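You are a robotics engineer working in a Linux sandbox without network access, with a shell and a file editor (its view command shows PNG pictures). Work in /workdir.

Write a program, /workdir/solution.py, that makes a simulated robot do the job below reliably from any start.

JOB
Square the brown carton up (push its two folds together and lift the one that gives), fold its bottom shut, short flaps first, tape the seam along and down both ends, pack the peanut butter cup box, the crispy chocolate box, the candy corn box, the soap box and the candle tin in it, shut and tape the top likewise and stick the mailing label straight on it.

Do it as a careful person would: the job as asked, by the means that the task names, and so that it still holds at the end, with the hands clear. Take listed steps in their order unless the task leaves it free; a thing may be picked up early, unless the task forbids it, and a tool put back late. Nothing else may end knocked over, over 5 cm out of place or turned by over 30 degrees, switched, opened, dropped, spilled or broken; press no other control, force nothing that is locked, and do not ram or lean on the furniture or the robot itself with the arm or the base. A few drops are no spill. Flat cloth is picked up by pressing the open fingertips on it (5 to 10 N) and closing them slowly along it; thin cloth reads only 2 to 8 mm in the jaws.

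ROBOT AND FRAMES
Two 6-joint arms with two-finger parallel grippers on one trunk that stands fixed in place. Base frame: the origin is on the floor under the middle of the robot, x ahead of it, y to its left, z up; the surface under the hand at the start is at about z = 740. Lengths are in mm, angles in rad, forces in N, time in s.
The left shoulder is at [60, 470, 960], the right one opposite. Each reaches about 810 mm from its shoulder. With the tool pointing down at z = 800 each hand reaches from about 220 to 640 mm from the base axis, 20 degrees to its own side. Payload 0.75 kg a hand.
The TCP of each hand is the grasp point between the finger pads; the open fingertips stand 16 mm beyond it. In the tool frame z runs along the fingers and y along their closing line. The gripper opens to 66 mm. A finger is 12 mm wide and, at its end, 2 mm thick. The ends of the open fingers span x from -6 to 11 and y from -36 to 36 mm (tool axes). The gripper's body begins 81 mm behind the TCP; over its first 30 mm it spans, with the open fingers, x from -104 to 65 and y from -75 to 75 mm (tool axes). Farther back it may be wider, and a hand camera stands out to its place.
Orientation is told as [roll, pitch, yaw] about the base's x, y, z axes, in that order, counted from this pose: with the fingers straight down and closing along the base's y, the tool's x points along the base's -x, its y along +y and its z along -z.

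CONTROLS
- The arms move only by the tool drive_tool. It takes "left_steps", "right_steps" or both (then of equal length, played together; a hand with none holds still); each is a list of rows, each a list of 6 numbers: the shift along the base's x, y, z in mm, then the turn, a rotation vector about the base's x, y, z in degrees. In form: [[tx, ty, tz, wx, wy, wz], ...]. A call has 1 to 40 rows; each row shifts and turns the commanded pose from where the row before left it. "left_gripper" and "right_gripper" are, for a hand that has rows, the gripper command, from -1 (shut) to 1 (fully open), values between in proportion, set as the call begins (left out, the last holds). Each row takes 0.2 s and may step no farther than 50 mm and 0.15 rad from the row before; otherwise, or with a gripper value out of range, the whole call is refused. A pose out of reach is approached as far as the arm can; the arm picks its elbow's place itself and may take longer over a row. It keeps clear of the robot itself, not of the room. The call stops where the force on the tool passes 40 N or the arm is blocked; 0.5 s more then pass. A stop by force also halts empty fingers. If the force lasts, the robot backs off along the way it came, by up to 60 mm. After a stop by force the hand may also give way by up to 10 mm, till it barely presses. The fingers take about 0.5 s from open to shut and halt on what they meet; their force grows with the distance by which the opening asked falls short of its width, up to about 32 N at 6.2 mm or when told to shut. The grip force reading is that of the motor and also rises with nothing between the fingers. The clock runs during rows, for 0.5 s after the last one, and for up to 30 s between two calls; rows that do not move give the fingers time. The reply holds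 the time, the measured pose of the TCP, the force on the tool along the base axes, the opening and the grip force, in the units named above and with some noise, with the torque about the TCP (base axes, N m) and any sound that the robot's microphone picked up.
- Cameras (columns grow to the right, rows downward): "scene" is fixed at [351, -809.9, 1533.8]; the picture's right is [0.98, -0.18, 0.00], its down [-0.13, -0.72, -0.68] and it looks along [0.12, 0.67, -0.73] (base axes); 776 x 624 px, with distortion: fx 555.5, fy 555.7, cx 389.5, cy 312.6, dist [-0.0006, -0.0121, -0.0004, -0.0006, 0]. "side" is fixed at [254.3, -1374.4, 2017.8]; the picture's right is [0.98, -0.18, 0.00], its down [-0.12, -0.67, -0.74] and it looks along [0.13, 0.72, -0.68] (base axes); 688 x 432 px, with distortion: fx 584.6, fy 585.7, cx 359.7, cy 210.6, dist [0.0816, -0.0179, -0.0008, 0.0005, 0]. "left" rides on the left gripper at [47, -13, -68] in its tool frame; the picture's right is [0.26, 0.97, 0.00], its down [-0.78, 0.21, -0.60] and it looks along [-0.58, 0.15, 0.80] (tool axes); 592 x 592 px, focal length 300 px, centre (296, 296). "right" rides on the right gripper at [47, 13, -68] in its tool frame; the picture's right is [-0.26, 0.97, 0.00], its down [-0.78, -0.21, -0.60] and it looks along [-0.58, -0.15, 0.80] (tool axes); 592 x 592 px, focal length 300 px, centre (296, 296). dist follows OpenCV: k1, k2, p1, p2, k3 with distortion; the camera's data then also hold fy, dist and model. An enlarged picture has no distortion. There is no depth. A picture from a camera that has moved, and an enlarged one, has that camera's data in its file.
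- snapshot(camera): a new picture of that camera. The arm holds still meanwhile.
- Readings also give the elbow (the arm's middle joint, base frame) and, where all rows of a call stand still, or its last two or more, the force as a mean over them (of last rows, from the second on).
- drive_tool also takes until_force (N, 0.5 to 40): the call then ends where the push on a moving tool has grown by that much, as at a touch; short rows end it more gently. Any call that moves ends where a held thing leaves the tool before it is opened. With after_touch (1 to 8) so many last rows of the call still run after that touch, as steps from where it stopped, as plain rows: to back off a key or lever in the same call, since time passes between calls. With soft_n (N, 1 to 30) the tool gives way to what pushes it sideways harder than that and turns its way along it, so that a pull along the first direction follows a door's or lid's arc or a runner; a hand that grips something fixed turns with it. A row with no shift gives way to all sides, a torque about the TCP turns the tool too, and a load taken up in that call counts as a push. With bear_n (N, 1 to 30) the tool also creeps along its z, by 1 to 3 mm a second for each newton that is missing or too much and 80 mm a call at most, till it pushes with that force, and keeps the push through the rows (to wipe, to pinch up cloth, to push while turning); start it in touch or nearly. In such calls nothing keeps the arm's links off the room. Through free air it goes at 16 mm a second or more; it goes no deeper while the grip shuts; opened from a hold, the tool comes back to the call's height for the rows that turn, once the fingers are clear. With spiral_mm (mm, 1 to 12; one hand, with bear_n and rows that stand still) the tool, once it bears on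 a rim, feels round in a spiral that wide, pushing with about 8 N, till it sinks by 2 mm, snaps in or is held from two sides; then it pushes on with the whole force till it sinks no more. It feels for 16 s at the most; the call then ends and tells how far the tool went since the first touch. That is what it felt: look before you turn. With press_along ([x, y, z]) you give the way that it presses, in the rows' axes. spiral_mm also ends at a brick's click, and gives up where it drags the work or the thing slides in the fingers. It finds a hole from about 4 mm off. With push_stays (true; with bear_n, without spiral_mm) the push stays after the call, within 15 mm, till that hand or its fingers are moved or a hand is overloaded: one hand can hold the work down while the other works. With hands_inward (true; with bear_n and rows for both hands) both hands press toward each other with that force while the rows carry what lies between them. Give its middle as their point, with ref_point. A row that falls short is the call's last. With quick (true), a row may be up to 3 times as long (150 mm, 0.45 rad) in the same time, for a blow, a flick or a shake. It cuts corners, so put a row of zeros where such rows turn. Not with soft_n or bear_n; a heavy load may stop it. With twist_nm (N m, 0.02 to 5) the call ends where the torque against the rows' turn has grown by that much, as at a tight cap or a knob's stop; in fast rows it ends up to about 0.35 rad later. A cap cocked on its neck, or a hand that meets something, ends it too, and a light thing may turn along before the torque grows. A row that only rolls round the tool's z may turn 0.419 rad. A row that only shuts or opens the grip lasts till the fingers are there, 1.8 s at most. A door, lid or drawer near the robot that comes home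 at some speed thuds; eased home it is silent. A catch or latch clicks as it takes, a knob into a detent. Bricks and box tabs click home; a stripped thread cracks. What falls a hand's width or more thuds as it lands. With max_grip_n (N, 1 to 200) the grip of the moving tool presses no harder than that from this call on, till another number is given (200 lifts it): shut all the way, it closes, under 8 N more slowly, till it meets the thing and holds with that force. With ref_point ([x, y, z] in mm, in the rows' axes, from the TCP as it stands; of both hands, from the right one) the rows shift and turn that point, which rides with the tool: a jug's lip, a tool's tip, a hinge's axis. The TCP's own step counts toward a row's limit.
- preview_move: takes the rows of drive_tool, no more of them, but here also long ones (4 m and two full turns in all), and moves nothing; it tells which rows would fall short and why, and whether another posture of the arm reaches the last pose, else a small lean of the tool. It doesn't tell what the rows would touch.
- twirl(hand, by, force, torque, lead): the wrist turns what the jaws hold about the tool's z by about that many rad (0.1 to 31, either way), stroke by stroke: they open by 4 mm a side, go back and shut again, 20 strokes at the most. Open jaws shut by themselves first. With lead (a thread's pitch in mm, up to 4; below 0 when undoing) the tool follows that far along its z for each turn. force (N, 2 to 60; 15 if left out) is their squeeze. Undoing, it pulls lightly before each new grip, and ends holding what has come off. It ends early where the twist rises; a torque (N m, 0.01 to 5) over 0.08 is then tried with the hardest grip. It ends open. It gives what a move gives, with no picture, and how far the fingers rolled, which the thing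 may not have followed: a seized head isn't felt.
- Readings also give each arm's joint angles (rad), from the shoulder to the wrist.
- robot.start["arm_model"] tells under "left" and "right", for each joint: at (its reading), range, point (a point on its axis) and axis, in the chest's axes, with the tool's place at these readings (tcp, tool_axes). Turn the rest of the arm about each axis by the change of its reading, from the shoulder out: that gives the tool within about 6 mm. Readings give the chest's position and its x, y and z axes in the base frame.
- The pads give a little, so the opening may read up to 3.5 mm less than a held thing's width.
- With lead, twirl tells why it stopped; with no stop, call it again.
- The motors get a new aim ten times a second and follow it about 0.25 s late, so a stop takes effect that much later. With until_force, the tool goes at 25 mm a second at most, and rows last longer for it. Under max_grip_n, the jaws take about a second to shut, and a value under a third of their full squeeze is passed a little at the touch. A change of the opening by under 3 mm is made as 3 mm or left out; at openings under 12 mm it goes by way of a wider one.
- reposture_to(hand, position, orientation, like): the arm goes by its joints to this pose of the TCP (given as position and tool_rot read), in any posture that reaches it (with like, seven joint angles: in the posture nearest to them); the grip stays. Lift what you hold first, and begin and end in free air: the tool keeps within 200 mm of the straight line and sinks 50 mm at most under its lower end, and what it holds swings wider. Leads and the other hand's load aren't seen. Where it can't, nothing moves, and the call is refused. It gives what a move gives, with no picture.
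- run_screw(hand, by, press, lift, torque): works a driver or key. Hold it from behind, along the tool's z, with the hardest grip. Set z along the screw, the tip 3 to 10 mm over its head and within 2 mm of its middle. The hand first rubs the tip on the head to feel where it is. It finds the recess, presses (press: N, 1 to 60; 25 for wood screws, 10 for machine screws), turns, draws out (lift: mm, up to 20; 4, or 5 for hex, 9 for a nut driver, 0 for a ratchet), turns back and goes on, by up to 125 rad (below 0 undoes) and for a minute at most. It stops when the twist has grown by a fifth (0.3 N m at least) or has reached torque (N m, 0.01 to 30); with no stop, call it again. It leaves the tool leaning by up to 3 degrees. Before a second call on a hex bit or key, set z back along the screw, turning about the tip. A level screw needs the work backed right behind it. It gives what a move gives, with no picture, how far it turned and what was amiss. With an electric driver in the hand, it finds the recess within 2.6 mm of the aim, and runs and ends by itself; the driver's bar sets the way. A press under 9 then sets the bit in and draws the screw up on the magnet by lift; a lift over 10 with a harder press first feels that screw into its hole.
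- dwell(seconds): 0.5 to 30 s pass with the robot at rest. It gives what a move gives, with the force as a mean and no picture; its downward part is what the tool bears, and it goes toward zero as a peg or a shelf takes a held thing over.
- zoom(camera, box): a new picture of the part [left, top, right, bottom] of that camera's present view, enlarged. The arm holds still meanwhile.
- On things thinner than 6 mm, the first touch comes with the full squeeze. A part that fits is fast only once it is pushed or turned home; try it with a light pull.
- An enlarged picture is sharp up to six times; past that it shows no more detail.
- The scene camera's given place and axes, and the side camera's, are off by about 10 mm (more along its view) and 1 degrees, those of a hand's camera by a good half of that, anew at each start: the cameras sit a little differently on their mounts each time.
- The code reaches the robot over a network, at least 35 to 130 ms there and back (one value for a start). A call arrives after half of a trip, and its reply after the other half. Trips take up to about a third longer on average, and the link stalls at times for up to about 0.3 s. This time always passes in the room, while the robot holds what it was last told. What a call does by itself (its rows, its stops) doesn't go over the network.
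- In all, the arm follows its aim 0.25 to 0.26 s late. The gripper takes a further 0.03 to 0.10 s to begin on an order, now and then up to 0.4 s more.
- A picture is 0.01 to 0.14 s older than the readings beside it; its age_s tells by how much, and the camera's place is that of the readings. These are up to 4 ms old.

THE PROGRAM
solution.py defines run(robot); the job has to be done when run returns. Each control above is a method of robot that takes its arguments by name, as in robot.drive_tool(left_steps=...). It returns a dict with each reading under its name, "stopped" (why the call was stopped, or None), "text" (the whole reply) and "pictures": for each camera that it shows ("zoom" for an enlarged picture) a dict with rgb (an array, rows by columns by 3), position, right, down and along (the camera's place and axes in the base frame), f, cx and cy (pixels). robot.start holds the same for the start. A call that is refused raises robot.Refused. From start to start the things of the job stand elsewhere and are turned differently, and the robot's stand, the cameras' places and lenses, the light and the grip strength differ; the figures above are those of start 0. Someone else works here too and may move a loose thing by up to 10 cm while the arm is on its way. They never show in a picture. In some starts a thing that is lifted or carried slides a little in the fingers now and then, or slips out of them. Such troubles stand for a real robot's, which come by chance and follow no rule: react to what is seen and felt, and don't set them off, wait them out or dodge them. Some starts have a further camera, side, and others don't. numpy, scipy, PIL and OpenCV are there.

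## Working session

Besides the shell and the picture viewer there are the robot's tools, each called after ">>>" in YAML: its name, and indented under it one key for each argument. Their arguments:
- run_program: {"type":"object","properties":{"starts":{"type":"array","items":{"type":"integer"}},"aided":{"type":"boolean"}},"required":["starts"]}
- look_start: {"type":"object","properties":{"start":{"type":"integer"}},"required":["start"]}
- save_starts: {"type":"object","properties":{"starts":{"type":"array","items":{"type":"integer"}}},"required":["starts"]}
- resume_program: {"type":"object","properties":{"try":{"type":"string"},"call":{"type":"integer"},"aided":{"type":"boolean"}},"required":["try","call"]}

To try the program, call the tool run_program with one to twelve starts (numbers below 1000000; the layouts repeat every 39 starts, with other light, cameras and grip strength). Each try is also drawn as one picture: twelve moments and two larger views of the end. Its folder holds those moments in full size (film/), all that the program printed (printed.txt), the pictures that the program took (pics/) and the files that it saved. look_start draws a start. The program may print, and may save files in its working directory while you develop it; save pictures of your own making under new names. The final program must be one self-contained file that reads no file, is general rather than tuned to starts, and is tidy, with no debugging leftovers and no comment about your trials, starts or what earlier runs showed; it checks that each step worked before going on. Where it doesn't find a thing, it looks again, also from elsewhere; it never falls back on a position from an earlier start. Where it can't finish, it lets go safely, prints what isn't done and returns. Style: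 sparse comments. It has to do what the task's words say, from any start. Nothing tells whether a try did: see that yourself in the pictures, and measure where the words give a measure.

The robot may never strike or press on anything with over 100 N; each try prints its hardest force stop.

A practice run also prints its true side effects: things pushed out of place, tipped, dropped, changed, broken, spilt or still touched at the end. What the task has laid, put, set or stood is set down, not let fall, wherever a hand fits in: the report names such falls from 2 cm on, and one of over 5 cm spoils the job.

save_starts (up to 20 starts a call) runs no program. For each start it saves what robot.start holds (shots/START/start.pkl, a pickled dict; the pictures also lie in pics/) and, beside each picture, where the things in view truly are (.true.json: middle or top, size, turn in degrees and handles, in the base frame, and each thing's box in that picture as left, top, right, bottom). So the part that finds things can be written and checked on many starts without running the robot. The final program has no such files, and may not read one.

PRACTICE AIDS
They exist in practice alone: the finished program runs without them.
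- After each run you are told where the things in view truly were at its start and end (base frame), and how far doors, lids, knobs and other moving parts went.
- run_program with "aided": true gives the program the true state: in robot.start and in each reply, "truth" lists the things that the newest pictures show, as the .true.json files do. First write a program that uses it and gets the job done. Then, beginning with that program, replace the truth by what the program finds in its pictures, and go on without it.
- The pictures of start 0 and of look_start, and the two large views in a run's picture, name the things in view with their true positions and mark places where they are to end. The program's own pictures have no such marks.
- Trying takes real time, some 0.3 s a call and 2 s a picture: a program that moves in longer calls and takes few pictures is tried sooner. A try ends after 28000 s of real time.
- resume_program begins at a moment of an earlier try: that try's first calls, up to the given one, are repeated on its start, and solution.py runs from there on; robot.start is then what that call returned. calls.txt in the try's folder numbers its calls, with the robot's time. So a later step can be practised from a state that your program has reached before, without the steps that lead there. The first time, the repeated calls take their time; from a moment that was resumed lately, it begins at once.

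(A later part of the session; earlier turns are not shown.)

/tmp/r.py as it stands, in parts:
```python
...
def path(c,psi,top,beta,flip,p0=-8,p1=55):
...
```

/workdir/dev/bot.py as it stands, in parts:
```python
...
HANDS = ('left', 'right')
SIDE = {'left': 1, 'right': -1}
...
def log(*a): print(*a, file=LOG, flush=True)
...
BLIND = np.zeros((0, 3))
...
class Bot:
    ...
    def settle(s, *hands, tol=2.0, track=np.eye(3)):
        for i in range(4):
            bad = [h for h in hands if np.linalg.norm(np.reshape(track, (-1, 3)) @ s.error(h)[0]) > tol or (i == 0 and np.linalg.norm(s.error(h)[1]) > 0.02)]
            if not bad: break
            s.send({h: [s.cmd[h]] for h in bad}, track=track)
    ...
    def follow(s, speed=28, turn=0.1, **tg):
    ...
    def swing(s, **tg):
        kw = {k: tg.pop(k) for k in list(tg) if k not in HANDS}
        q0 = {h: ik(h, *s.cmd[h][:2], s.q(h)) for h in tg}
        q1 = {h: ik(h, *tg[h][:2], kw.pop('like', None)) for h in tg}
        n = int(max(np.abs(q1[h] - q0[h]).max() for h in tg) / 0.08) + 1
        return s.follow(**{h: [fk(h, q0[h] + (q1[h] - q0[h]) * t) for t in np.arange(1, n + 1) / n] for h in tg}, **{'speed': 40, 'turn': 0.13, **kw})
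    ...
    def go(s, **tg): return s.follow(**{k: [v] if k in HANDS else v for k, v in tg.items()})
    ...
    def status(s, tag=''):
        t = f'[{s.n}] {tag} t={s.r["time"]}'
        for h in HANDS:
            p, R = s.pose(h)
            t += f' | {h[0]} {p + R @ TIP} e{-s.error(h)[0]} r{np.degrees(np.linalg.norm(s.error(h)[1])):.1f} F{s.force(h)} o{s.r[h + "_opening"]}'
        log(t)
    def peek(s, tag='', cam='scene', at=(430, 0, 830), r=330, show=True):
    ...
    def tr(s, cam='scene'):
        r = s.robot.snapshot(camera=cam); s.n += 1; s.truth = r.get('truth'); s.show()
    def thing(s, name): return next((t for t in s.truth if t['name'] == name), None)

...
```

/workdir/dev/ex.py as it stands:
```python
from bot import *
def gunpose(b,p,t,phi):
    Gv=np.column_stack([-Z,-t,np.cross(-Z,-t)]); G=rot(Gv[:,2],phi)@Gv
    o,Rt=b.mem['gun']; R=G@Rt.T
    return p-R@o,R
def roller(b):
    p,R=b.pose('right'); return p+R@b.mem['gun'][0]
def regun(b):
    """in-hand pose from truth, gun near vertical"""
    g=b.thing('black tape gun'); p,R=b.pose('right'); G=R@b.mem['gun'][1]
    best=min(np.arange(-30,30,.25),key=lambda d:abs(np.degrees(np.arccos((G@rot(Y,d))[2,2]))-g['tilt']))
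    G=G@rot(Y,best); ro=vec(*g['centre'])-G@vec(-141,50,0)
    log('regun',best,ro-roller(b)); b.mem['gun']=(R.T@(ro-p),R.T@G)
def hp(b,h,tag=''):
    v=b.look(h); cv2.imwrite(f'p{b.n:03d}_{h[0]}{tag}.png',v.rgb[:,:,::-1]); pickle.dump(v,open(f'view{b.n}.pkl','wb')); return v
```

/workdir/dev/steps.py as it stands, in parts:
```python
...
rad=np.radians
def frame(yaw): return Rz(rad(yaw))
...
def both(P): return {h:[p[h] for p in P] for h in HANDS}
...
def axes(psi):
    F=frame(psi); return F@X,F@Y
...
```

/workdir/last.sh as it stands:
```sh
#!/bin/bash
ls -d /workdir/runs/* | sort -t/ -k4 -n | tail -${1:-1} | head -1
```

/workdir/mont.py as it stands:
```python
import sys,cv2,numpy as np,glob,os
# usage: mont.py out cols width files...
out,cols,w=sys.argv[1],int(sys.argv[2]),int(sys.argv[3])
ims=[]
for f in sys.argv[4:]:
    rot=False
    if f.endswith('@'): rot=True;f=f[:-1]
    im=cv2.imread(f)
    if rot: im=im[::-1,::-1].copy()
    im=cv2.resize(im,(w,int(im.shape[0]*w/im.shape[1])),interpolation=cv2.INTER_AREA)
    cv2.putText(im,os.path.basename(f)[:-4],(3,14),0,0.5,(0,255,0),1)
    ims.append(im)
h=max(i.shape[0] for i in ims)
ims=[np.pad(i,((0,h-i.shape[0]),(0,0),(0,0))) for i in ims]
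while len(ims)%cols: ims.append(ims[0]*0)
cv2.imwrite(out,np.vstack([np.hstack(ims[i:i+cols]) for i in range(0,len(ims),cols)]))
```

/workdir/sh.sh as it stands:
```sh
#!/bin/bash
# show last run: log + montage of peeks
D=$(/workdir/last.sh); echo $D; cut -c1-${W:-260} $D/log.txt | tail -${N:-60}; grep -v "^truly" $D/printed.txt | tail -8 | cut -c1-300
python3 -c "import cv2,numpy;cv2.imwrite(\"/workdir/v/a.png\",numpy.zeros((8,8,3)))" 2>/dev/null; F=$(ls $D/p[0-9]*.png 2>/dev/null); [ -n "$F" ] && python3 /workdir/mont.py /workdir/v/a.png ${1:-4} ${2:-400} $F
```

>>> resume_program:
  try: "035_start16"
  call: 203
  aided: true

```text
start 16: the program ran to its end; ended at 484 s after 17 calls; force stops 0; side effects: none; picture: runs/036_start16/film.png
truly, at the start (base frame, mm): brown carton middle [439.0, 75.0, 742.0], turned -90.0 degrees; peanut butter cup box middle [611.0, 437.0, 760.0], turned -6.0 degrees; brown carton inside top [394.0, 75.0, 828.0], turned -90.0 degrees; crispy chocolate box middle [601.0, 345.0, 759.0], turned -4.0 degrees; candy corn box middle [477.0, 452.0, 761.0], turned -9.0 degrees; soap box middle [472.0, 359.0, 761.0], turned -6.0 degrees; candle tin middle [384.0, 408.0, 764.0], turned -96.0 degrees; mailing label middle [464.0, -469.0, 821.0], turned -90.0 degrees; brown carton back bottom flap middle [345.0, -95.0, 752.0], turned to 0.0 degrees (shut 90.0, open 0.0); brown carton front bottom flap middle [345.0, 75.0, 742.0], turned to 0.0 degrees (shut 90.0, open 0.0); brown carton left bottom flap middle [349.0, 110.0, 749.0], turned to 0.0 degrees (shut 90.0, open 0.0); brown carton back wall middle [439.0, -95.0, 752.0], turned to 178.0 degrees (shut 90.0, open 0.0); brown carton right bottom flap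 middle [349.0, -130.0, 745.0], turned to -0.0 degrees (shut 90.0, open 0.0); brown carton left wall middle [439.0, 110.0, 749.0], turned to 2.0 degrees (shut 90.0, open 0.0); brown carton right wall middle [439.0, -130.0, 745.0], turned to 2.0 degrees (shut 90.0, open 0.0); brown carton back top flap middle [533.0, -95.0, 752.0], turned to 0.0 degrees (shut 90.0, open 0.0)
truly, at the end (base frame, mm): brown carton middle [363.0, -85.0, 876.0], turned -26.0 degrees; peanut butter cup box middle [611.0, 437.0, 760.0], turned -6.0 degrees; brown carton inside top [401.0, -7.0, 921.0], turned -26.0 degrees; crispy chocolate box middle [601.0, 345.0, 759.0], turned -4.0 degrees; candy corn box middle [477.0, 452.0, 761.0], turned -9.0 degrees; soap box middle [472.0, 359.0, 761.0], turned -6.0 degrees; candle tin middle [384.0, 408.0, 764.0], turned -96.0 degrees; mailing label middle [464.0, -469.0, 821.0], turned -90.0 degrees; brown carton left wall middle [294.0, 45.0, 876.0], turned to 87.7 degrees (shut 90.0, open 0.0); brown carton left bottom flap middle [332.0, 25.0, 916.0], turned to 100.3 degrees (shut 90.0, open 0.0); brown carton right wall middle [513.0, -62.0, 876.0], turned to 87.7 degrees (shut 90.0, open 0.0); brown carton right bottom flap middle [476.0, -42.0, 916.0], turned to 99.9 degrees (shut 90.0, open 0.0); brown carton back bottom flap middle [426.0, 29.0, 927.0], turned to 90.4 degrees (shut 90.0, open 0.0); brown carton left top flap middle [294.0, 45.0, 787.0], turned to -0.0 degrees (shut 90.0, open 0.0); brown carton back wall middle [445.0, 68.0, 876.0], turned to 92.3 degrees (shut 90.0, open 0.0); brown carton right top flap middle [513.0, -62.0, 787.0], turned to -0.0 degrees (shut 90.0, open 0.0)
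truly, parts that move: brown carton back bottom flap turns from 90 (shut) to 0 (open) degrees: 0 at the start, 0 to 90.5 on the way, 90.4 at the end; brown carton front bottom flap turns from 90 (shut) to 0 (open) degrees: 0 at the start, 0 to 90.5 on the way, 90.4 at the end; brown carton left bottom flap turns from 90 (shut) to 0 (open) degrees: 0 at the start, 0 to 100.3 on the way, 100.3 at the end; brown carton back wall turns from 90 (shut) to 0 (open) degrees: 178 at the start, 92.3 to 178 on the way, 92.3 at the end; brown carton right bottom flap turns from 90 (shut) to 0 (open) degrees: -0 at the start, -0 to 99.9 on the way, 99.9 at the end; brown carton left wall turns from 90 (shut) to 0 (open) degrees: 2 at the start, 2 to 87.7 on the way, 87.7 at the end; brown carton right wall turns from 90 (shut) to 0 (open) degrees: 2 at the start, 2 to 87.7 on the way, 87.7 at the end; brown carton back top flap turns from 90 (shut) to 0 (open) degrees: 0 at the start, 0 to 1.3 on the way, 1.3 at the end
```

```bash
cd /workdir; ./sh.sh 3 560
```

```text
/workdir/runs/036_start16
[203] resumed t=439.4 | l [457.9  94.7 989.1] e[ 0.2 -2.4  0.1] r0.5 F[ 0.5  0.8 -2.4] o66.0 | r [ 256.8   83.9 1137.2] e[-6.8 -1.5 -8.2] r1.9 F[-2.8 -8.1 -8.9] o22.0
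[207] over t=457.4 | l [ 372.5  260.3 1013.7] e[-3.5  0.3  9.7] r2.9 F[ 0.4 -1.  -1.1] o66.0 | r [ 427.  -342.9  958.6] e[-1.5  0.1  2.1] r0.3 F[ 3.   2.9 -4.6] o21.8
[209] low t=460.9 | l [ 372.6  260.8 1014.5] e[-3.4  0.8 10.5] r2.9 F[ 0.6 -1.3 -0.8] o66.0 | r [ 427.8 -343.9  806.1] e[-0.8 -0.9 -0.5] r0.3 F[-2.2 -1.6 -1.7] o21.8
      C [363.0, -85.0, 876.0] y-26.0 t90, back B=90, back wall=92, black tape gun [462.0, -330.0, 819.0] y-1.0 t8, front T=1, left B=100, left wall=88
[211] down t=463.7 | l [ 372.6  260.8 1014.5] e[-3.4  0.8 10.5] r2.9 F[ 0.5 -0.6 -0.1] o66.0 | r [ 426.1 -344.2  756.8] e[-2.4 -1.2 -0.7] r0.6 F[-3.6 -1.3  5.7] o21.8
      C [363.0, -85.0, 876.0] y-26.0 t90, back B=90, back wall=92, black tape gun [458.0, -330.0, 775.0] y-1.0 t0, front T=1, left B=100, left wall=88
      C [363.0, -85.0, 876.0] y-26.0 t90, back B=90, back wall=92, black tape gun [458.0, -330.0, 775.0] y-1.0 t0, front T=1, left B=100, left wall=88
```

View /workdir/v/a.png

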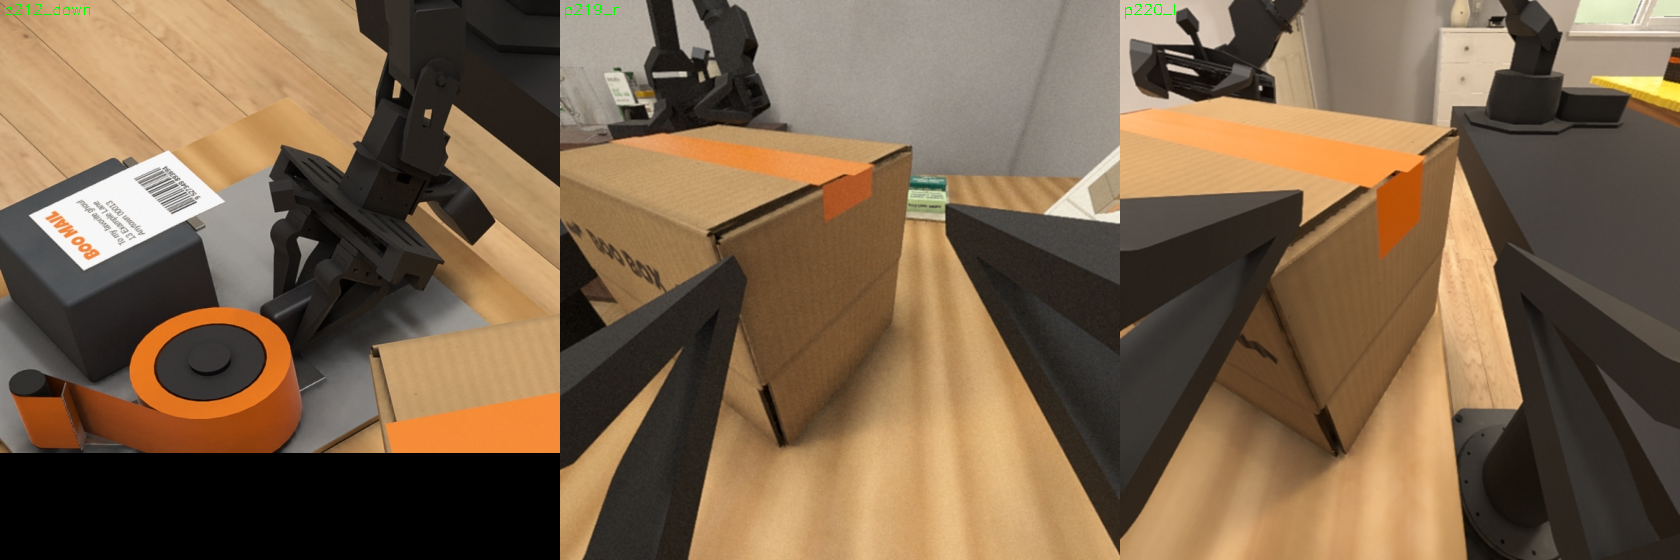

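```bash
cd /workdir
cat >> dev/steps.py <<'EOF'
def clamp2(c,K,a,force=0,out=0,tilt=33):
    """K columns: n, t, up of the carton as it stood at the start; a: angle of the pointing direction from -up toward -t"""
    n,t,u=K.T; m=-u*np.cos(rad(a))-t*np.sin(rad(a)); o={}
    for h in HANDS:
        i=-SIDE[h]*n; T=rad(tilt); z=i*np.cos(T)+m*np.sin(T); x=i*np.sin(T)-m*np.cos(T)
        o[h]=tip(c-i*(88.5+out),aim(z,x=x),i*force,at=vec(9,0,16))
    return o
EOF
cat > /tmp/t.py <<'EOF'
import sys,os; sys.path.insert(0,'/workdir/dev'); os.chdir('/tmp/o')
from steps import *
np.set_printoptions(precision=2)
for a in (45,60,30):
  print('a',a)
  q={h:None for h in HANDS}
  for f in np.linspace(0,1,5):
    psi=64+26*f; K=frame(psi)@rot(X,90*f); c=vec(401+40*f,-7,870+45*np.sin(f*np.pi)); P=clamp2(c,K,a)
    for h in HANDS: q[h]=ik(h,*P[h][:2],q[h])
    print(f,K[:,2],*[(q[h],(P[h][0]-200*P[h][1][:,2]).round()) for h in HANDS])
EOF
python3 /tmp/t.py | sed 's/array//g'
```

```text
a 45
0.0 [0. 0. 1.] (([ 0.46,  0.65,  1.72,  1.59,  0.99, -0.02]), ([451., 274., 948.])) (([ 1.03,  0.37,  2.33, -2.68,  0.77, -1.08]), ([ 211., -220.,  948.]))
0.25 [ 0.36 -0.13  0.92] (([0.47, 0.56, 1.65, 1.31, 0.99, 0.66]), ([ 463.,  266., 1004.])) (([ 0.78,  0.22,  2.25, -3.6 ,  0.41, -0.14]), ([ 280., -252., 1004.]))
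0.5 [ 0.69 -0.16  0.71] (([0.46, 0.58, 1.53, 1.15, 1.11, 1.2 ]), ([ 483.,  261., 1025.])) (([ 0.58,  0.28,  2.05, -4.67,  0.62,  1.04]), ([ 359., -275., 1025.]))
0.75 [ 0.92 -0.1   0.38] (([0.44, 0.67, 1.44, 1.14, 1.24, 1.58]), ([ 504.,  261., 1004.])) (([ 0.45,  0.49,  1.78, -4.96,  1.01,  1.49]), ([ 442., -285., 1004.]))
1.0 [ 1. -0.  0.] (([0.42, 0.81, 1.39, 1.24, 1.35, 1.85]), ([519., 268., 948.])) (([ 0.39,  0.79,  1.42, -5.06,  1.37,  1.83]), ([ 519., -282.,  948.]))
a 60
0.0 [0. 0. 1.] (([ 0.46,  0.67,  1.8 ,  1.81,  1.03, -0.44]), ([436., 282., 925.])) (([ 1.09,  0.44,  2.33, -2.57,  0.98, -1.32]), ([ 195., -212.,  925.]))
0.25 [ 0.36 -0.13  0.92] (([0.48, 0.53, 1.77, 1.53, 0.91, 0.23]), ([439., 274., 989.])) (([ 0.86,  0.24,  2.3 , -3.14,  0.52, -0.74]), ([ 256., -243.,  989.]))
0.5 [ 0.69 -0.16  0.71] (([0.47, 0.51, 1.67, 1.28, 0.95, 0.87]), ([ 455.,  267., 1021.])) (([ 0.64,  0.24,  2.13, -4.36,  0.48,  0.57]), ([ 331., -268., 1021.]))
0.75 [ 0.92 -0.1   0.38] (([0.46, 0.58, 1.58, 1.19, 1.07, 1.31]), ([ 476.,  264., 1011.])) (([ 0.49,  0.42,  1.88, -4.89,  0.84,  1.22]), ([ 414., -281., 1011.]))
1.0 [ 1. -0.  0.] (([0.43, 0.72, 1.51, 1.23, 1.19, 1.62]), ([496., 268., 965.])) (([ 0.41,  0.7 ,  1.54, -5.06,  1.21,  1.6 ]), ([ 496., -282.,  965.]))
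a 30
0.0 [0. 0. 1.] (([0.46, 0.66, 1.61, 1.36, 1.02, 0.4 ]), ([472., 264., 965.])) (([ 0.95,  0.31,  2.32, -2.9 ,  0.58, -0.74]), ([ 231., -230.,  965.]))
0.25 [ 0.36 -0.13  0.92] (([0.46, 0.62, 1.5 , 1.15, 1.13, 1.02]), ([ 489.,  257., 1011.])) (([ 0.7 ,  0.23,  2.2 , -4.15,  0.44,  0.56]), ([ 306., -261., 1011.]))
0.5 [ 0.69 -0.16  0.71] (([0.45, 0.67, 1.38, 1.09, 1.29, 1.49]), ([ 511.,  254., 1021.])) (([ 0.52,  0.34,  1.97, -4.82,  0.79,  1.35]), ([ 387., -281., 1021.]))
0.75 [ 0.92 -0.1   0.38] (([0.42, 0.77, 1.31, 1.15, 1.41, 1.83]), ([529., 258., 989.])) (([ 0.42,  0.57,  1.68, -4.98,  1.18,  1.72]), ([ 467., -287.,  989.]))
1.0 [ 1. -0.  0.] (([0.4 , 0.9 , 1.28, 1.28, 1.5 , 2.07]), ([536., 268., 925.])) (([ 0.38,  0.89,  1.32, -5.01,  1.51,  2.05]), ([ 536., -282.,  925.]))
```

```bash
cd /workdir; cat > /tmp/t.py <<'EOF'
import sys,os; sys.path.insert(0,'/workdir/dev'); os.chdir('/tmp/o')
from steps import *
np.set_printoptions(precision=2)
for c0,psi0,c1 in (((401,-7),64,(430,0)),((486,-100),48,(480,-60)),((355,40),68,(400,60)),((455,-15),57,(450,0))):
 for a in (0,10,20):
  q={h:None for h in HANDS}; out=[]
  for f in np.linspace(0,1,9):
    psi=psi0+(90-psi0)*min(1,2*f); K=frame(psi)@rot(X,90*f); c=vec(*(vec(*c0)*(1-f)+vec(*c1)*f),870+45*np.sin(f*np.pi)); P=clamp2(c,K,a)
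    for h in HANDS: q[h]=ik(h,*P[h][:2],q[h])
    out.append([np.r_[q[h] if q[h] is not None else np.full(6,np.nan),np.linalg.norm(P[h][0]-200*P[h][1][:,2]-SHOULDER[h])] for h in HANDS])
  o=np.array(out)
  print(c0,a,*[(o[[0,4,8],i,3],o[[0,4,8],i,4],o[[0,4,8],i,5],round(o[:,i,6].max())) for i in (0,1)])
EOF
python3 /tmp/t.py | sed 's/array//g'
```

```text
(401, -7) 0 (([1.06, 1.24, 1.45]), ([1.29, 1.35, 1.72]), ([1.13, 1.88, 2.44]), 526) (([2.48, 1.23, 1.45]), ([0.47, 1.36, 1.72]), ([0.42, 1.87, 2.44]), 526)
(401, -7) 10 (([1.13, 1.22, 1.38]), ([1.18, 1.25, 1.65]), ([0.91, 1.74, 2.3 ]), 522) (([2.81, 1.22, 1.38]), ([0.45, 1.26, 1.65]), ([0.  , 1.73, 2.3 ]), 522)
(401, -7) 20 (([1.23, 1.23, 1.33]), ([1.09, 1.14, 1.58]), ([0.67, 1.59, 2.17]), 515) (([3.13, 1.22, 1.33]), ([0.49, 1.15, 1.58]), ([-0.41,  1.58,  2.17]), 515)
(486, -100) 0 (([ nan, 1.21, 1.53]), ([ nan, 1.4 , 1.69]), ([ nan, 2.21, 2.8 ]), 711) (([2.69, 1.13, 1.39]), ([0.47, 1.55, 1.84]), ([0.28, 1.91, 2.53]), 554)
(486, -100) 10 (([ nan, 1.16, 1.44]), ([ nan, 1.3 , 1.65]), ([ nan, 2.05, 2.64]), 693) (([3.03, 1.11, 1.32]), ([0.46, 1.45, 1.78]), ([-0.14,  1.75,  2.39]), 550)
(486, -100) 20 (([ nan, 1.14, 1.36]), ([ nan, 1.18, 1.59]), ([ nan, 1.89, 2.48]), 674) (([-2.95, -5.18, -5.03]), ([0.52, 1.34, 1.71]), ([-0.52,  1.59,  2.23]), 543)
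(355, 40) 0 (([1.14, 1.22, 1.35]), ([1.18, 1.37, 1.76]), ([0.94, 1.73, 2.26]), 479) (([2.6 , 1.31, 1.53]), ([0.43, 1.25, 1.62]), ([0.36, 1.88, 2.44]), 525)
(355, 40) 10 (([1.23, 1.22, 1.3 ]), ([1.09, 1.26, 1.68]), ([0.71, 1.6 , 2.14]), 474) (([2.95, 1.3 , 1.46]), ([0.42, 1.14, 1.55]), ([-0.08,  1.75,  2.31]), 521)
(355, 40) 20 (([1.35, 1.23, 1.26]), ([1.02, 1.16, 1.6 ]), ([0.46, 1.45, 2.  ]), 467) (([-3.  , -4.99, -4.88]), ([0.47, 1.03, 1.48]), ([-0.5 ,  1.6 ,  2.19]), 514)
(455, -15) 0 (([0.98, 1.21, 1.45]), ([1.64, 1.4 , 1.74]), ([1.42, 1.97, 2.51]), 602) (([2.58, 1.2 , 1.45]), ([0.41, 1.42, 1.74]), ([0.38, 1.94, 2.51]), 544)
(455, -15) 10 (([1.01, 1.19, 1.38]), ([1.46, 1.3 , 1.68]), ([1.14, 1.82, 2.37]), 583) (([2.95, 1.18, 1.38]), ([0.39, 1.32, 1.68]), ([-0.08,  1.8 ,  2.37]), 540)
(455, -15) 20 (([1.08, 1.18, 1.32]), ([1.33, 1.19, 1.6 ]), ([0.89, 1.67, 2.23]), 564) (([-2.99, -5.11, -4.96]), ([0.44, 1.2 , 1.6 ]), ([-0.51,  1.64,  2.23]), 533)
```

```bash
cd /workdir; python3 - <<'EOF'
s=open('dev/steps.py').read()
s=s.replace("""    n,t,u=K.T; m=-u*np.cos(rad(a))-t*np.sin(rad(a)); o={}
    for h in HANDS:
        i=""","""    n,t,u=K.T; o={}
    for h in HANDS:
        m=-u*np.cos(rad(a[h]))-t*np.sin(rad(a[h])); i=""")
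open('dev/steps.py','w').write(s)
EOF
cat > solution.py <<'EOF'
import sys; sys.path.insert(0,'/workdir/dev')
from steps import *
def run(robot):
    b=Bot(robot,'036_start16',218)
    c0=vec(401,-7,872); psi0=64; a=dict(left=55,right=5); K0=frame(psi0)
    for h in HANDS: b.mem['point'+h]=vec(9,0,16)
    b.go(**{h:(b.cmd[h][0]+Z*90,b.cmd[h][1]) for h in HANDS})
    P=clamp2(c0+Z*90,K0,a,out=60); b.swing(**P); b.status('high')
    b.go(**clamp2(c0,K0,a,out=20)); b.settle(*HANDS); b.status('pre'); b.peek('pre',at=(400,0,880),r=280)
    n,t=axes(psi0)
    b.go(**clamp2(c0,K0,a,out=0),speed=5,track=[t,Z]); b.status('touch')
    b.go(**clamp2(c0,K0,a,force=7),track=[t,Z]); b.status('force'); b.tr()
    def at(f,dz=0,force=7):
        psi=psi0+(90-psi0)*min(1,2*f); K=frame(psi)@rot(X,90*f); c=c0+vec(30,7,0)*f
        low=max(-(K@vec(0,s*123.5,w))[2] for s in (1,-1) for w in (57,-132))
        return clamp2(vec(c[0],c[1],740+low+dz),K,a,force=force)
    b.go(**at(0,20),speed=6,track=BLIND); b.status('lift'); b.peek('lift',at=(400,0,880),r=280)
    b.follow(**both([at(f,20) for f in np.linspace(0,.5,9)]),speed=10,turn=.06,track=BLIND); b.status('45'); b.peek('45',at=(400,0,880),r=280)
    b.follow(**both([at(f,20) for f in np.linspace(.5,1,9)]),speed=10,turn=.06,track=BLIND); b.status('90'); b.peek('90',at=(400,0,880),r=280)
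    b.go(**at(1,-2),speed=5,track=BLIND); b.status('down'); b.tr()
    b.go(**at(1,-2,0),track=BLIND); b.go(**{h:(b.cmd[h][0]+SIDE[h]*Y*30,b.cmd[h][1]) for h in HANDS}); b.status('free'); b.peek('free',at=(400,0,880),r=280)
EOF
python3 dev/mock.py 2>&1 | tail -12
```

```text
mock ok 24
```

>>> resume_program:
  try: "036_start16"
  call: 218
  aided: true

```text
start 16: the program ran to its end; ended at 512 s after 20 calls; force stops 3, the hardest at 49 N; side effects: none; picture: runs/037_start16/film.png
truly, at the start (base frame, mm): brown carton middle [439.0, 75.0, 742.0], turned -90.0 degrees; peanut butter cup box middle [611.0, 437.0, 760.0], turned -6.0 degrees; brown carton inside top [394.0, 75.0, 828.0], turned -90.0 degrees; crispy chocolate box middle [601.0, 345.0, 759.0], turned -4.0 degrees; candy corn box middle [477.0, 452.0, 761.0], turned -9.0 degrees; soap box middle [472.0, 359.0, 761.0], turned -6.0 degrees; candle tin middle [384.0, 408.0, 764.0], turned -96.0 degrees; mailing label middle [464.0, -469.0, 821.0], turned -90.0 degrees; brown carton back bottom flap middle [345.0, -95.0, 752.0], turned to 0.0 degrees (shut 90.0, open 0.0); brown carton front bottom flap middle [345.0, 75.0, 742.0], turned to 0.0 degrees (shut 90.0, open 0.0); brown carton left bottom flap middle [349.0, 110.0, 749.0], turned to 0.0 degrees (shut 90.0, open 0.0); brown carton back wall middle [439.0, -95.0, 752.0], turned to 178.0 degrees (shut 90.0, open 0.0); brown carton right bottom flap middle [349.0, -130.0, 745.0], turned to -0.0 degrees (shut 90.0, open 0.0); brown carton left wall middle [439.0, 110.0, 749.0], turned to 2.0 degrees (shut 90.0, open 0.0); brown carton right wall middle [439.0, -130.0, 745.0], turned to 2.0 degrees (shut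 90.0, open 0.0); brown carton back top flap middle [533.0, -95.0, 752.0], turned to 0.0 degrees (shut 90.0, open 0.0)
truly, at the end (base frame, mm): brown carton middle [422.0, -66.0, 892.0], turned 4.0 degrees; peanut butter cup box middle [611.0, 437.0, 760.0], turned -6.0 degrees; brown carton inside top [415.0, 25.0, 928.0], turned 4.0 degrees; crispy chocolate box middle [601.0, 345.0, 759.0], turned -4.0 degrees; candy corn box middle [477.0, 452.0, 761.0], turned -9.0 degrees; soap box middle [472.0, 359.0, 761.0], turned -6.0 degrees; candle tin middle [384.0, 408.0, 764.0], turned -96.0 degrees; mailing label middle [464.0, -469.0, 821.0], turned -90.0 degrees; brown carton back bottom flap middle [418.0, 69.0, 929.0], turned to 90.3 degrees (shut 90.0, open 0.0); brown carton back wall middle [415.0, 107.0, 875.0], turned to 92.3 degrees (shut 90.0, open 0.0); brown carton front top flap middle [422.0, -75.0, 799.0], turned to -0.0 degrees (shut 90.0, open 0.0); brown carton right bottom flap middle [497.0, 32.0, 923.0], turned to 99.3 degrees (shut 90.0, open 0.0); brown carton front bottom flap middle [418.0, -18.0, 938.0], turned to 90.3 degrees (shut 90.0, open 0.0); brown carton left bottom flap middle [339.0, 17.0, 923.0], turned to 99.7 degrees (shut 90.0, open 0.0); brown carton right wall middle [540.0, 30.0, 884.0], turned to 87.7 degrees (shut 90.0, open 0.0); brown carton back top flap middle [416.0, 94.0, 782.0], turned to 5.4 degrees (shut 90.0, open 0.0)
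truly, parts that move: brown carton back bottom flap turns from 90 (shut) to 0 (open) degrees: 0 at the start, 0 to 90.4 on the way, 90.3 at the end; brown carton front bottom flap turns from 90 (shut) to 0 (open) degrees: 0 at the start, 0 to 90.4 on the way, 90.3 at the end; brown carton left bottom flap turns from 90 (shut) to 0 (open) degrees: 0 at the start, 0 to 100.3 on the way, 99.7 at the end; brown carton back wall turns from 90 (shut) to 0 (open) degrees: 178 at the start, 92.3 to 178 on the way, 92.3 at the end; brown carton right bottom flap turns from 90 (shut) to 0 (open) degrees: -0 at the start, -0 to 99.9 on the way, 99.3 at the end; brown carton left wall turns from 90 (shut) to 0 (open) degrees: 2 at the start, 2 to 87.7 on the way, 87.7 at the end; brown carton right wall turns from 90 (shut) to 0 (open) degrees: 2 at the start, 2 to 87.7 on the way, 87.7 at the end; brown carton back top flap turns from 90 (shut) to 0 (open) degrees: 0 at the start, -0.1 to 5.4 on the way, 5.4 at the end
```

```bash
cd /workdir; ./sh.sh 3 520
```

```text
/workdir/runs/037_start16
[218] resumed t=483.1 | l [290.8 107.7 934.2] e[ 1.6 -1.3  4.3] r2.2 F[1.4 0.8 1.2] o66.0 | r [ 522.5 -146.8  932.2] e[-2.4 -0.4 -4.9] r2.2 F[-6.1 -1.7  1.1] o65.8
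[220] high t=488.4 | l [469.2 127.8 955. ] e[-1.2  0.4 -4.6] r0.8 F[-3.3  1.8  0.4] o66.0 | r [ 335.1 -144.4  966.6] e[ 0.1 -1.2  8.7] r0.9 F[ 2.7  1.9 -0.1] o65.8
[223] pre t=491.6 | l [453.1  90.1 870.2] e[ 0.3 -1.4  0.6] r0.2 F[-1.   0.2 -2.3] o66.0 | r [ 352. -106.  868.] e[-0.6  1.2  0.1] r0.3 F[-1.6 -1.9  1.7] o65.8
      C [363.0, -85.0, 876.0] y-26.0 t90, back B=90, back T=1, back wall=92, front B=90, front T=1, left B=100, left wall=88, right B=100
[225] touch t=493.2 | l [443.7  74.6 868.1] e[-0.4  1.1 -1.5] r0.2 F[ 4.1 -1.  -3.7] o66.0 | r [361.4 -91.3 865.5] e[ 0.1 -2.1 -2.3] r0.4 F[-2.2 -2.9  1.7] o65.8
[226] force t=494.9 | l [440.5  71.7 872.2] e[-3.6 -1.7  2.7] r1.2 F[ 6.  11.9 -2. ] o66.0 | r [360.8 -88.6 866.9] e[-0.5  0.5 -0.9] r0.5 F[ -6.5 -13.1   1.9] o65.8
      C [361.0, -88.0, 876.0] y-26.0 t90, back B=90, back T=1, back wall=92, front B=90, front T=1, left B=100, left wall=88, right B=100
[228] lift t=496.5 | l [440.2  72.2 887.5] e[-3.8 -1.2 -2.1] r1.4 F[ 8.5  7.4 -2.4] o66.0 | r [360.7 -88.9 888.9] e[-0.6  0.2  1.1] r0.5 F[-4.4 -9.9 -3.7] o65.8
      C [361.0, -88.0, 876.0] y-27.0 t90, back B=90, back T=1, back wall=92, front B=90, front T=1, left B=100, left wall=88, right B=100
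[230] 45 t=500.7 | l [417.2  84.  934. ] e[ 0.4 -3.7 -2.6] r1.1 F[ 3.1  9.8 -4.8] o66.0 | r [419.7 -90.7 948.4] e[ 6.6  3.7 11. ] r4.1 F[ -3.5 -13.5   2.5] o65.5
      C [437.0, -93.0, 919.0] y8.0 t101, back B=90, back T=-0, back wall=92, front B=90, front T=1, left B=100, left wall=88, right B=100
STOP 232 stopped in row 17 (left hand): the force on the tool passed its limit at 40 N (the readings are from after the stop); the commanded pose is now the measured one
[232] 90 t=505.1 | l [422.3  55.6 952.2] e[-0. -0. -0.] r0.0 F[ 1.8 -0.8  4.2] o65.5 | r [421.5 -75.  893.3] e[-0. -0.  0.] r0.0 F[ 4.6  0.4 -0.9] o65.5
      C [424.0, -73.0, 877.0] y5.0 t91, back B=90, back wall=92, front B=90, front T=1, left B=100, left wall=88, right B=99, right wall=88
STOP 234 stopped in row 16 (left hand): the force on the tool passed its limit at 40 N (the readings are from after the stop); the commanded pose is now the measured one
[234] down t=509.0 | l [423.9  55.4 952.6] e[-0. -0. -0.] r0.0 F[-2.3  1.3  5.4] o61.8 | r [421.  -75.3 882.9] e[ 0. -0. -0.] r0.0 F[-0.7  0.1  0.4] o65.5
      C [424.0, -72.0, 877.0] y5.0 t91, back B=90, back wall=92, front B=90, front T=1, left B=100, left wall=88, right B=99, right wall=88
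STOP 236 stopped in row 4 (left hand): the force on the tool passed its limit at 49 N (the readings are from after the stop); the commanded pose is now the measured one
[237] free t=511.7 | l [424.3  87.3 947.3] e[ 2.3  0.5 -3.5] r1.2 F[ 4.8 -2.7 -1.2] o54.8 | r [ 421.6 -114.6  868.3] e[-2.2  1.7  1.9] r0.2 F[ 4.9  2.4 -4.4] o65.8
      C [422.0, -66.0, 892.0] y4.0 t96, back B=90, back T=5, back wall=92, front B=90, front T=-0, left B=100, right B=99, right wall=88
```

View /workdir/v/a.png

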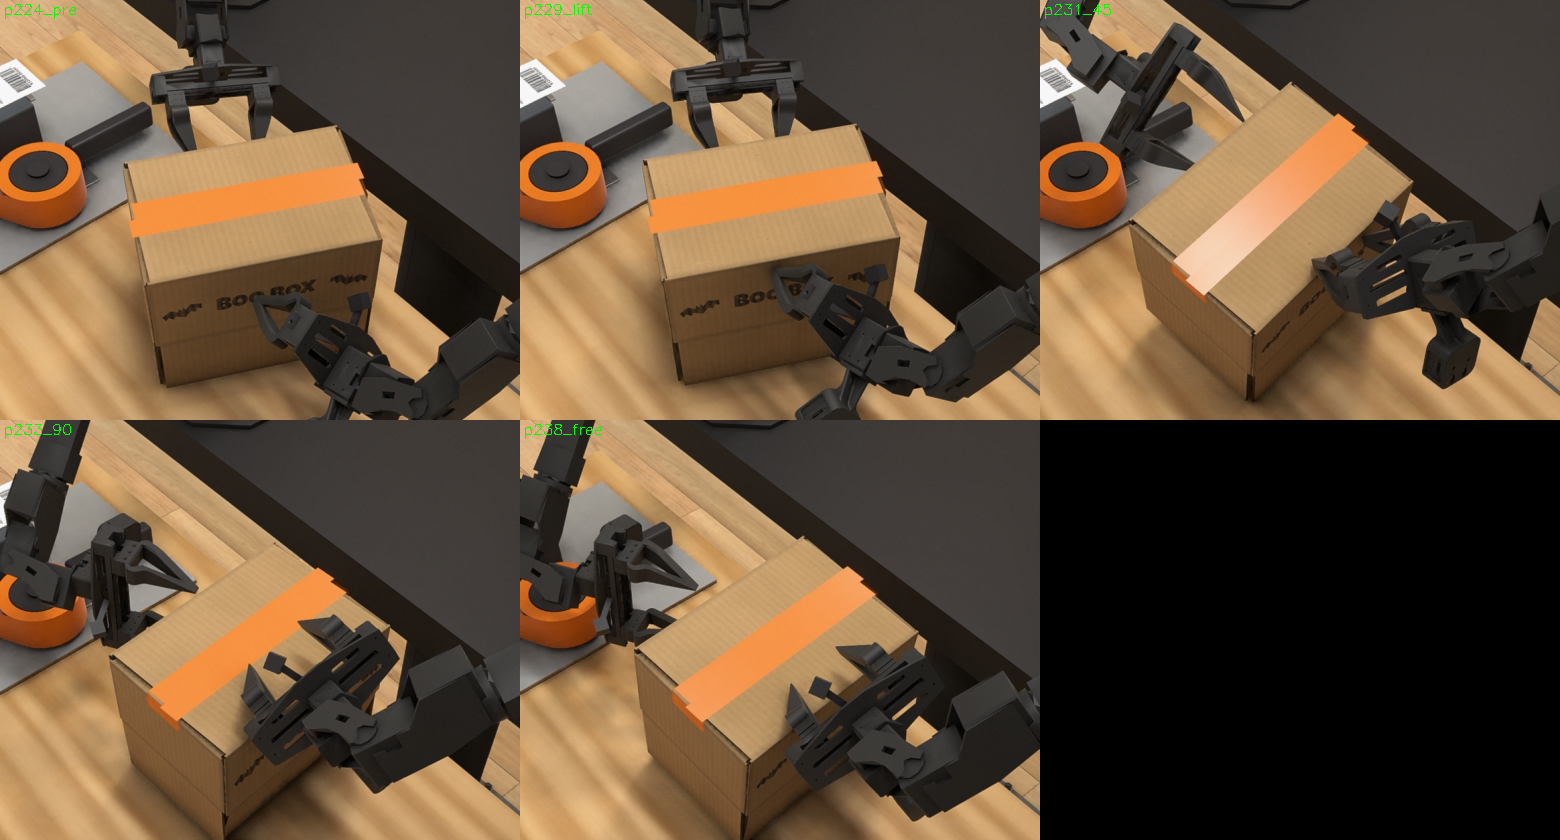

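```bash
cd /workdir; cat > solution.py <<'EOF'
import sys; sys.path.insert(0,'/workdir/dev')
from steps import *
def run(robot):
    b=Bot(robot,'036_start16',218)
    c0=vec(401,-7,876); psi0=64; a=dict(left=90,right=-90); K0=frame(psi0)
    for h in HANDS: b.mem['point'+h]=vec(9,0,16)
    b.go(**{h:(b.cmd[h][0]+Z*90,b.cmd[h][1]) for h in HANDS})
    P=clamp2(c0+Z*90,K0,a,out=60,tilt=20); b.swing(**P); b.status('high')
    n,t=axes(psi0)
    for tilt in (40,30,20,10,0,-10):
        b.go(**clamp2(c0,K0,a,out=15,tilt=tilt)); b.settle(*HANDS)
        b.go(**clamp2(c0,K0,a,out=0,tilt=tilt),speed=5,track=[t,Z])
        b.go(**clamp2(c0,K0,a,force=6,tilt=tilt),track=[t,Z]); b.status(f'force {tilt}')
        b.go(**clamp2(c0+14*Z,K0,a,force=6,tilt=tilt),speed=5,track=BLIND); b.status('lift'); b.tr()
        log([b.thing(k) and b.thing(k)['centre'] for k in ('brown carton back wall','brown carton right wall','brown carton left wall')])
        b.go(**clamp2(c0,K0,a,force=6,tilt=tilt),speed=5,track=BLIND)
        b.go(**clamp2(c0,K0,a,out=8,tilt=tilt),track=BLIND)
EOF
python3 dev/mock.py 2>&1 | tail -12
```

```text
    b.go(**clamp2(c0,K0,a,out=15,tilt=tilt)); b.settle(*HANDS)
    ~~~~^^^^^^^^^^^^^^^^^^^^^^^^^^^^^^^^^^^^
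  File "/workdir/dev/bot.py", line 129, in go
    def go(s, **tg): return s.follow(**{k: [v] if k in HANDS else v for k, v in tg.items()})
                            ~~~~~~~~^^^^^^^^^^^^^^^^^^^^^^^^^^^^^^^^^^^^^^^^^^^^^^^^^^^^^^^^
  File "/workdir/dev/bot.py", line 118, in follow
    s.send({h: v[i:i + 40] for h, v in paths.items()}, **kw)
    ~~~~~~^^^^^^^^^^^^^^^^^^^^^^^^^^^^^^^^^^^^^^^^^^^^^^^^^^
  File "/workdir/dev/bot.py", line 81, in send
    if margin(q) < 0: raise RuntimeError(f'{h} cannot reach {p} {R[:,2]} {q}')
                      ^^^^^^^^^^^^^^^^^^^^^^^^^^^^^^^^^^^^^^^^^^^^^^^^^^^^^^^^
RuntimeError: right cannot reach [ 338.9 -107.7  876. ] [0.6 0.8 0. ] [0.9 0.6 2.4 3.1 1.4 1.6]
```

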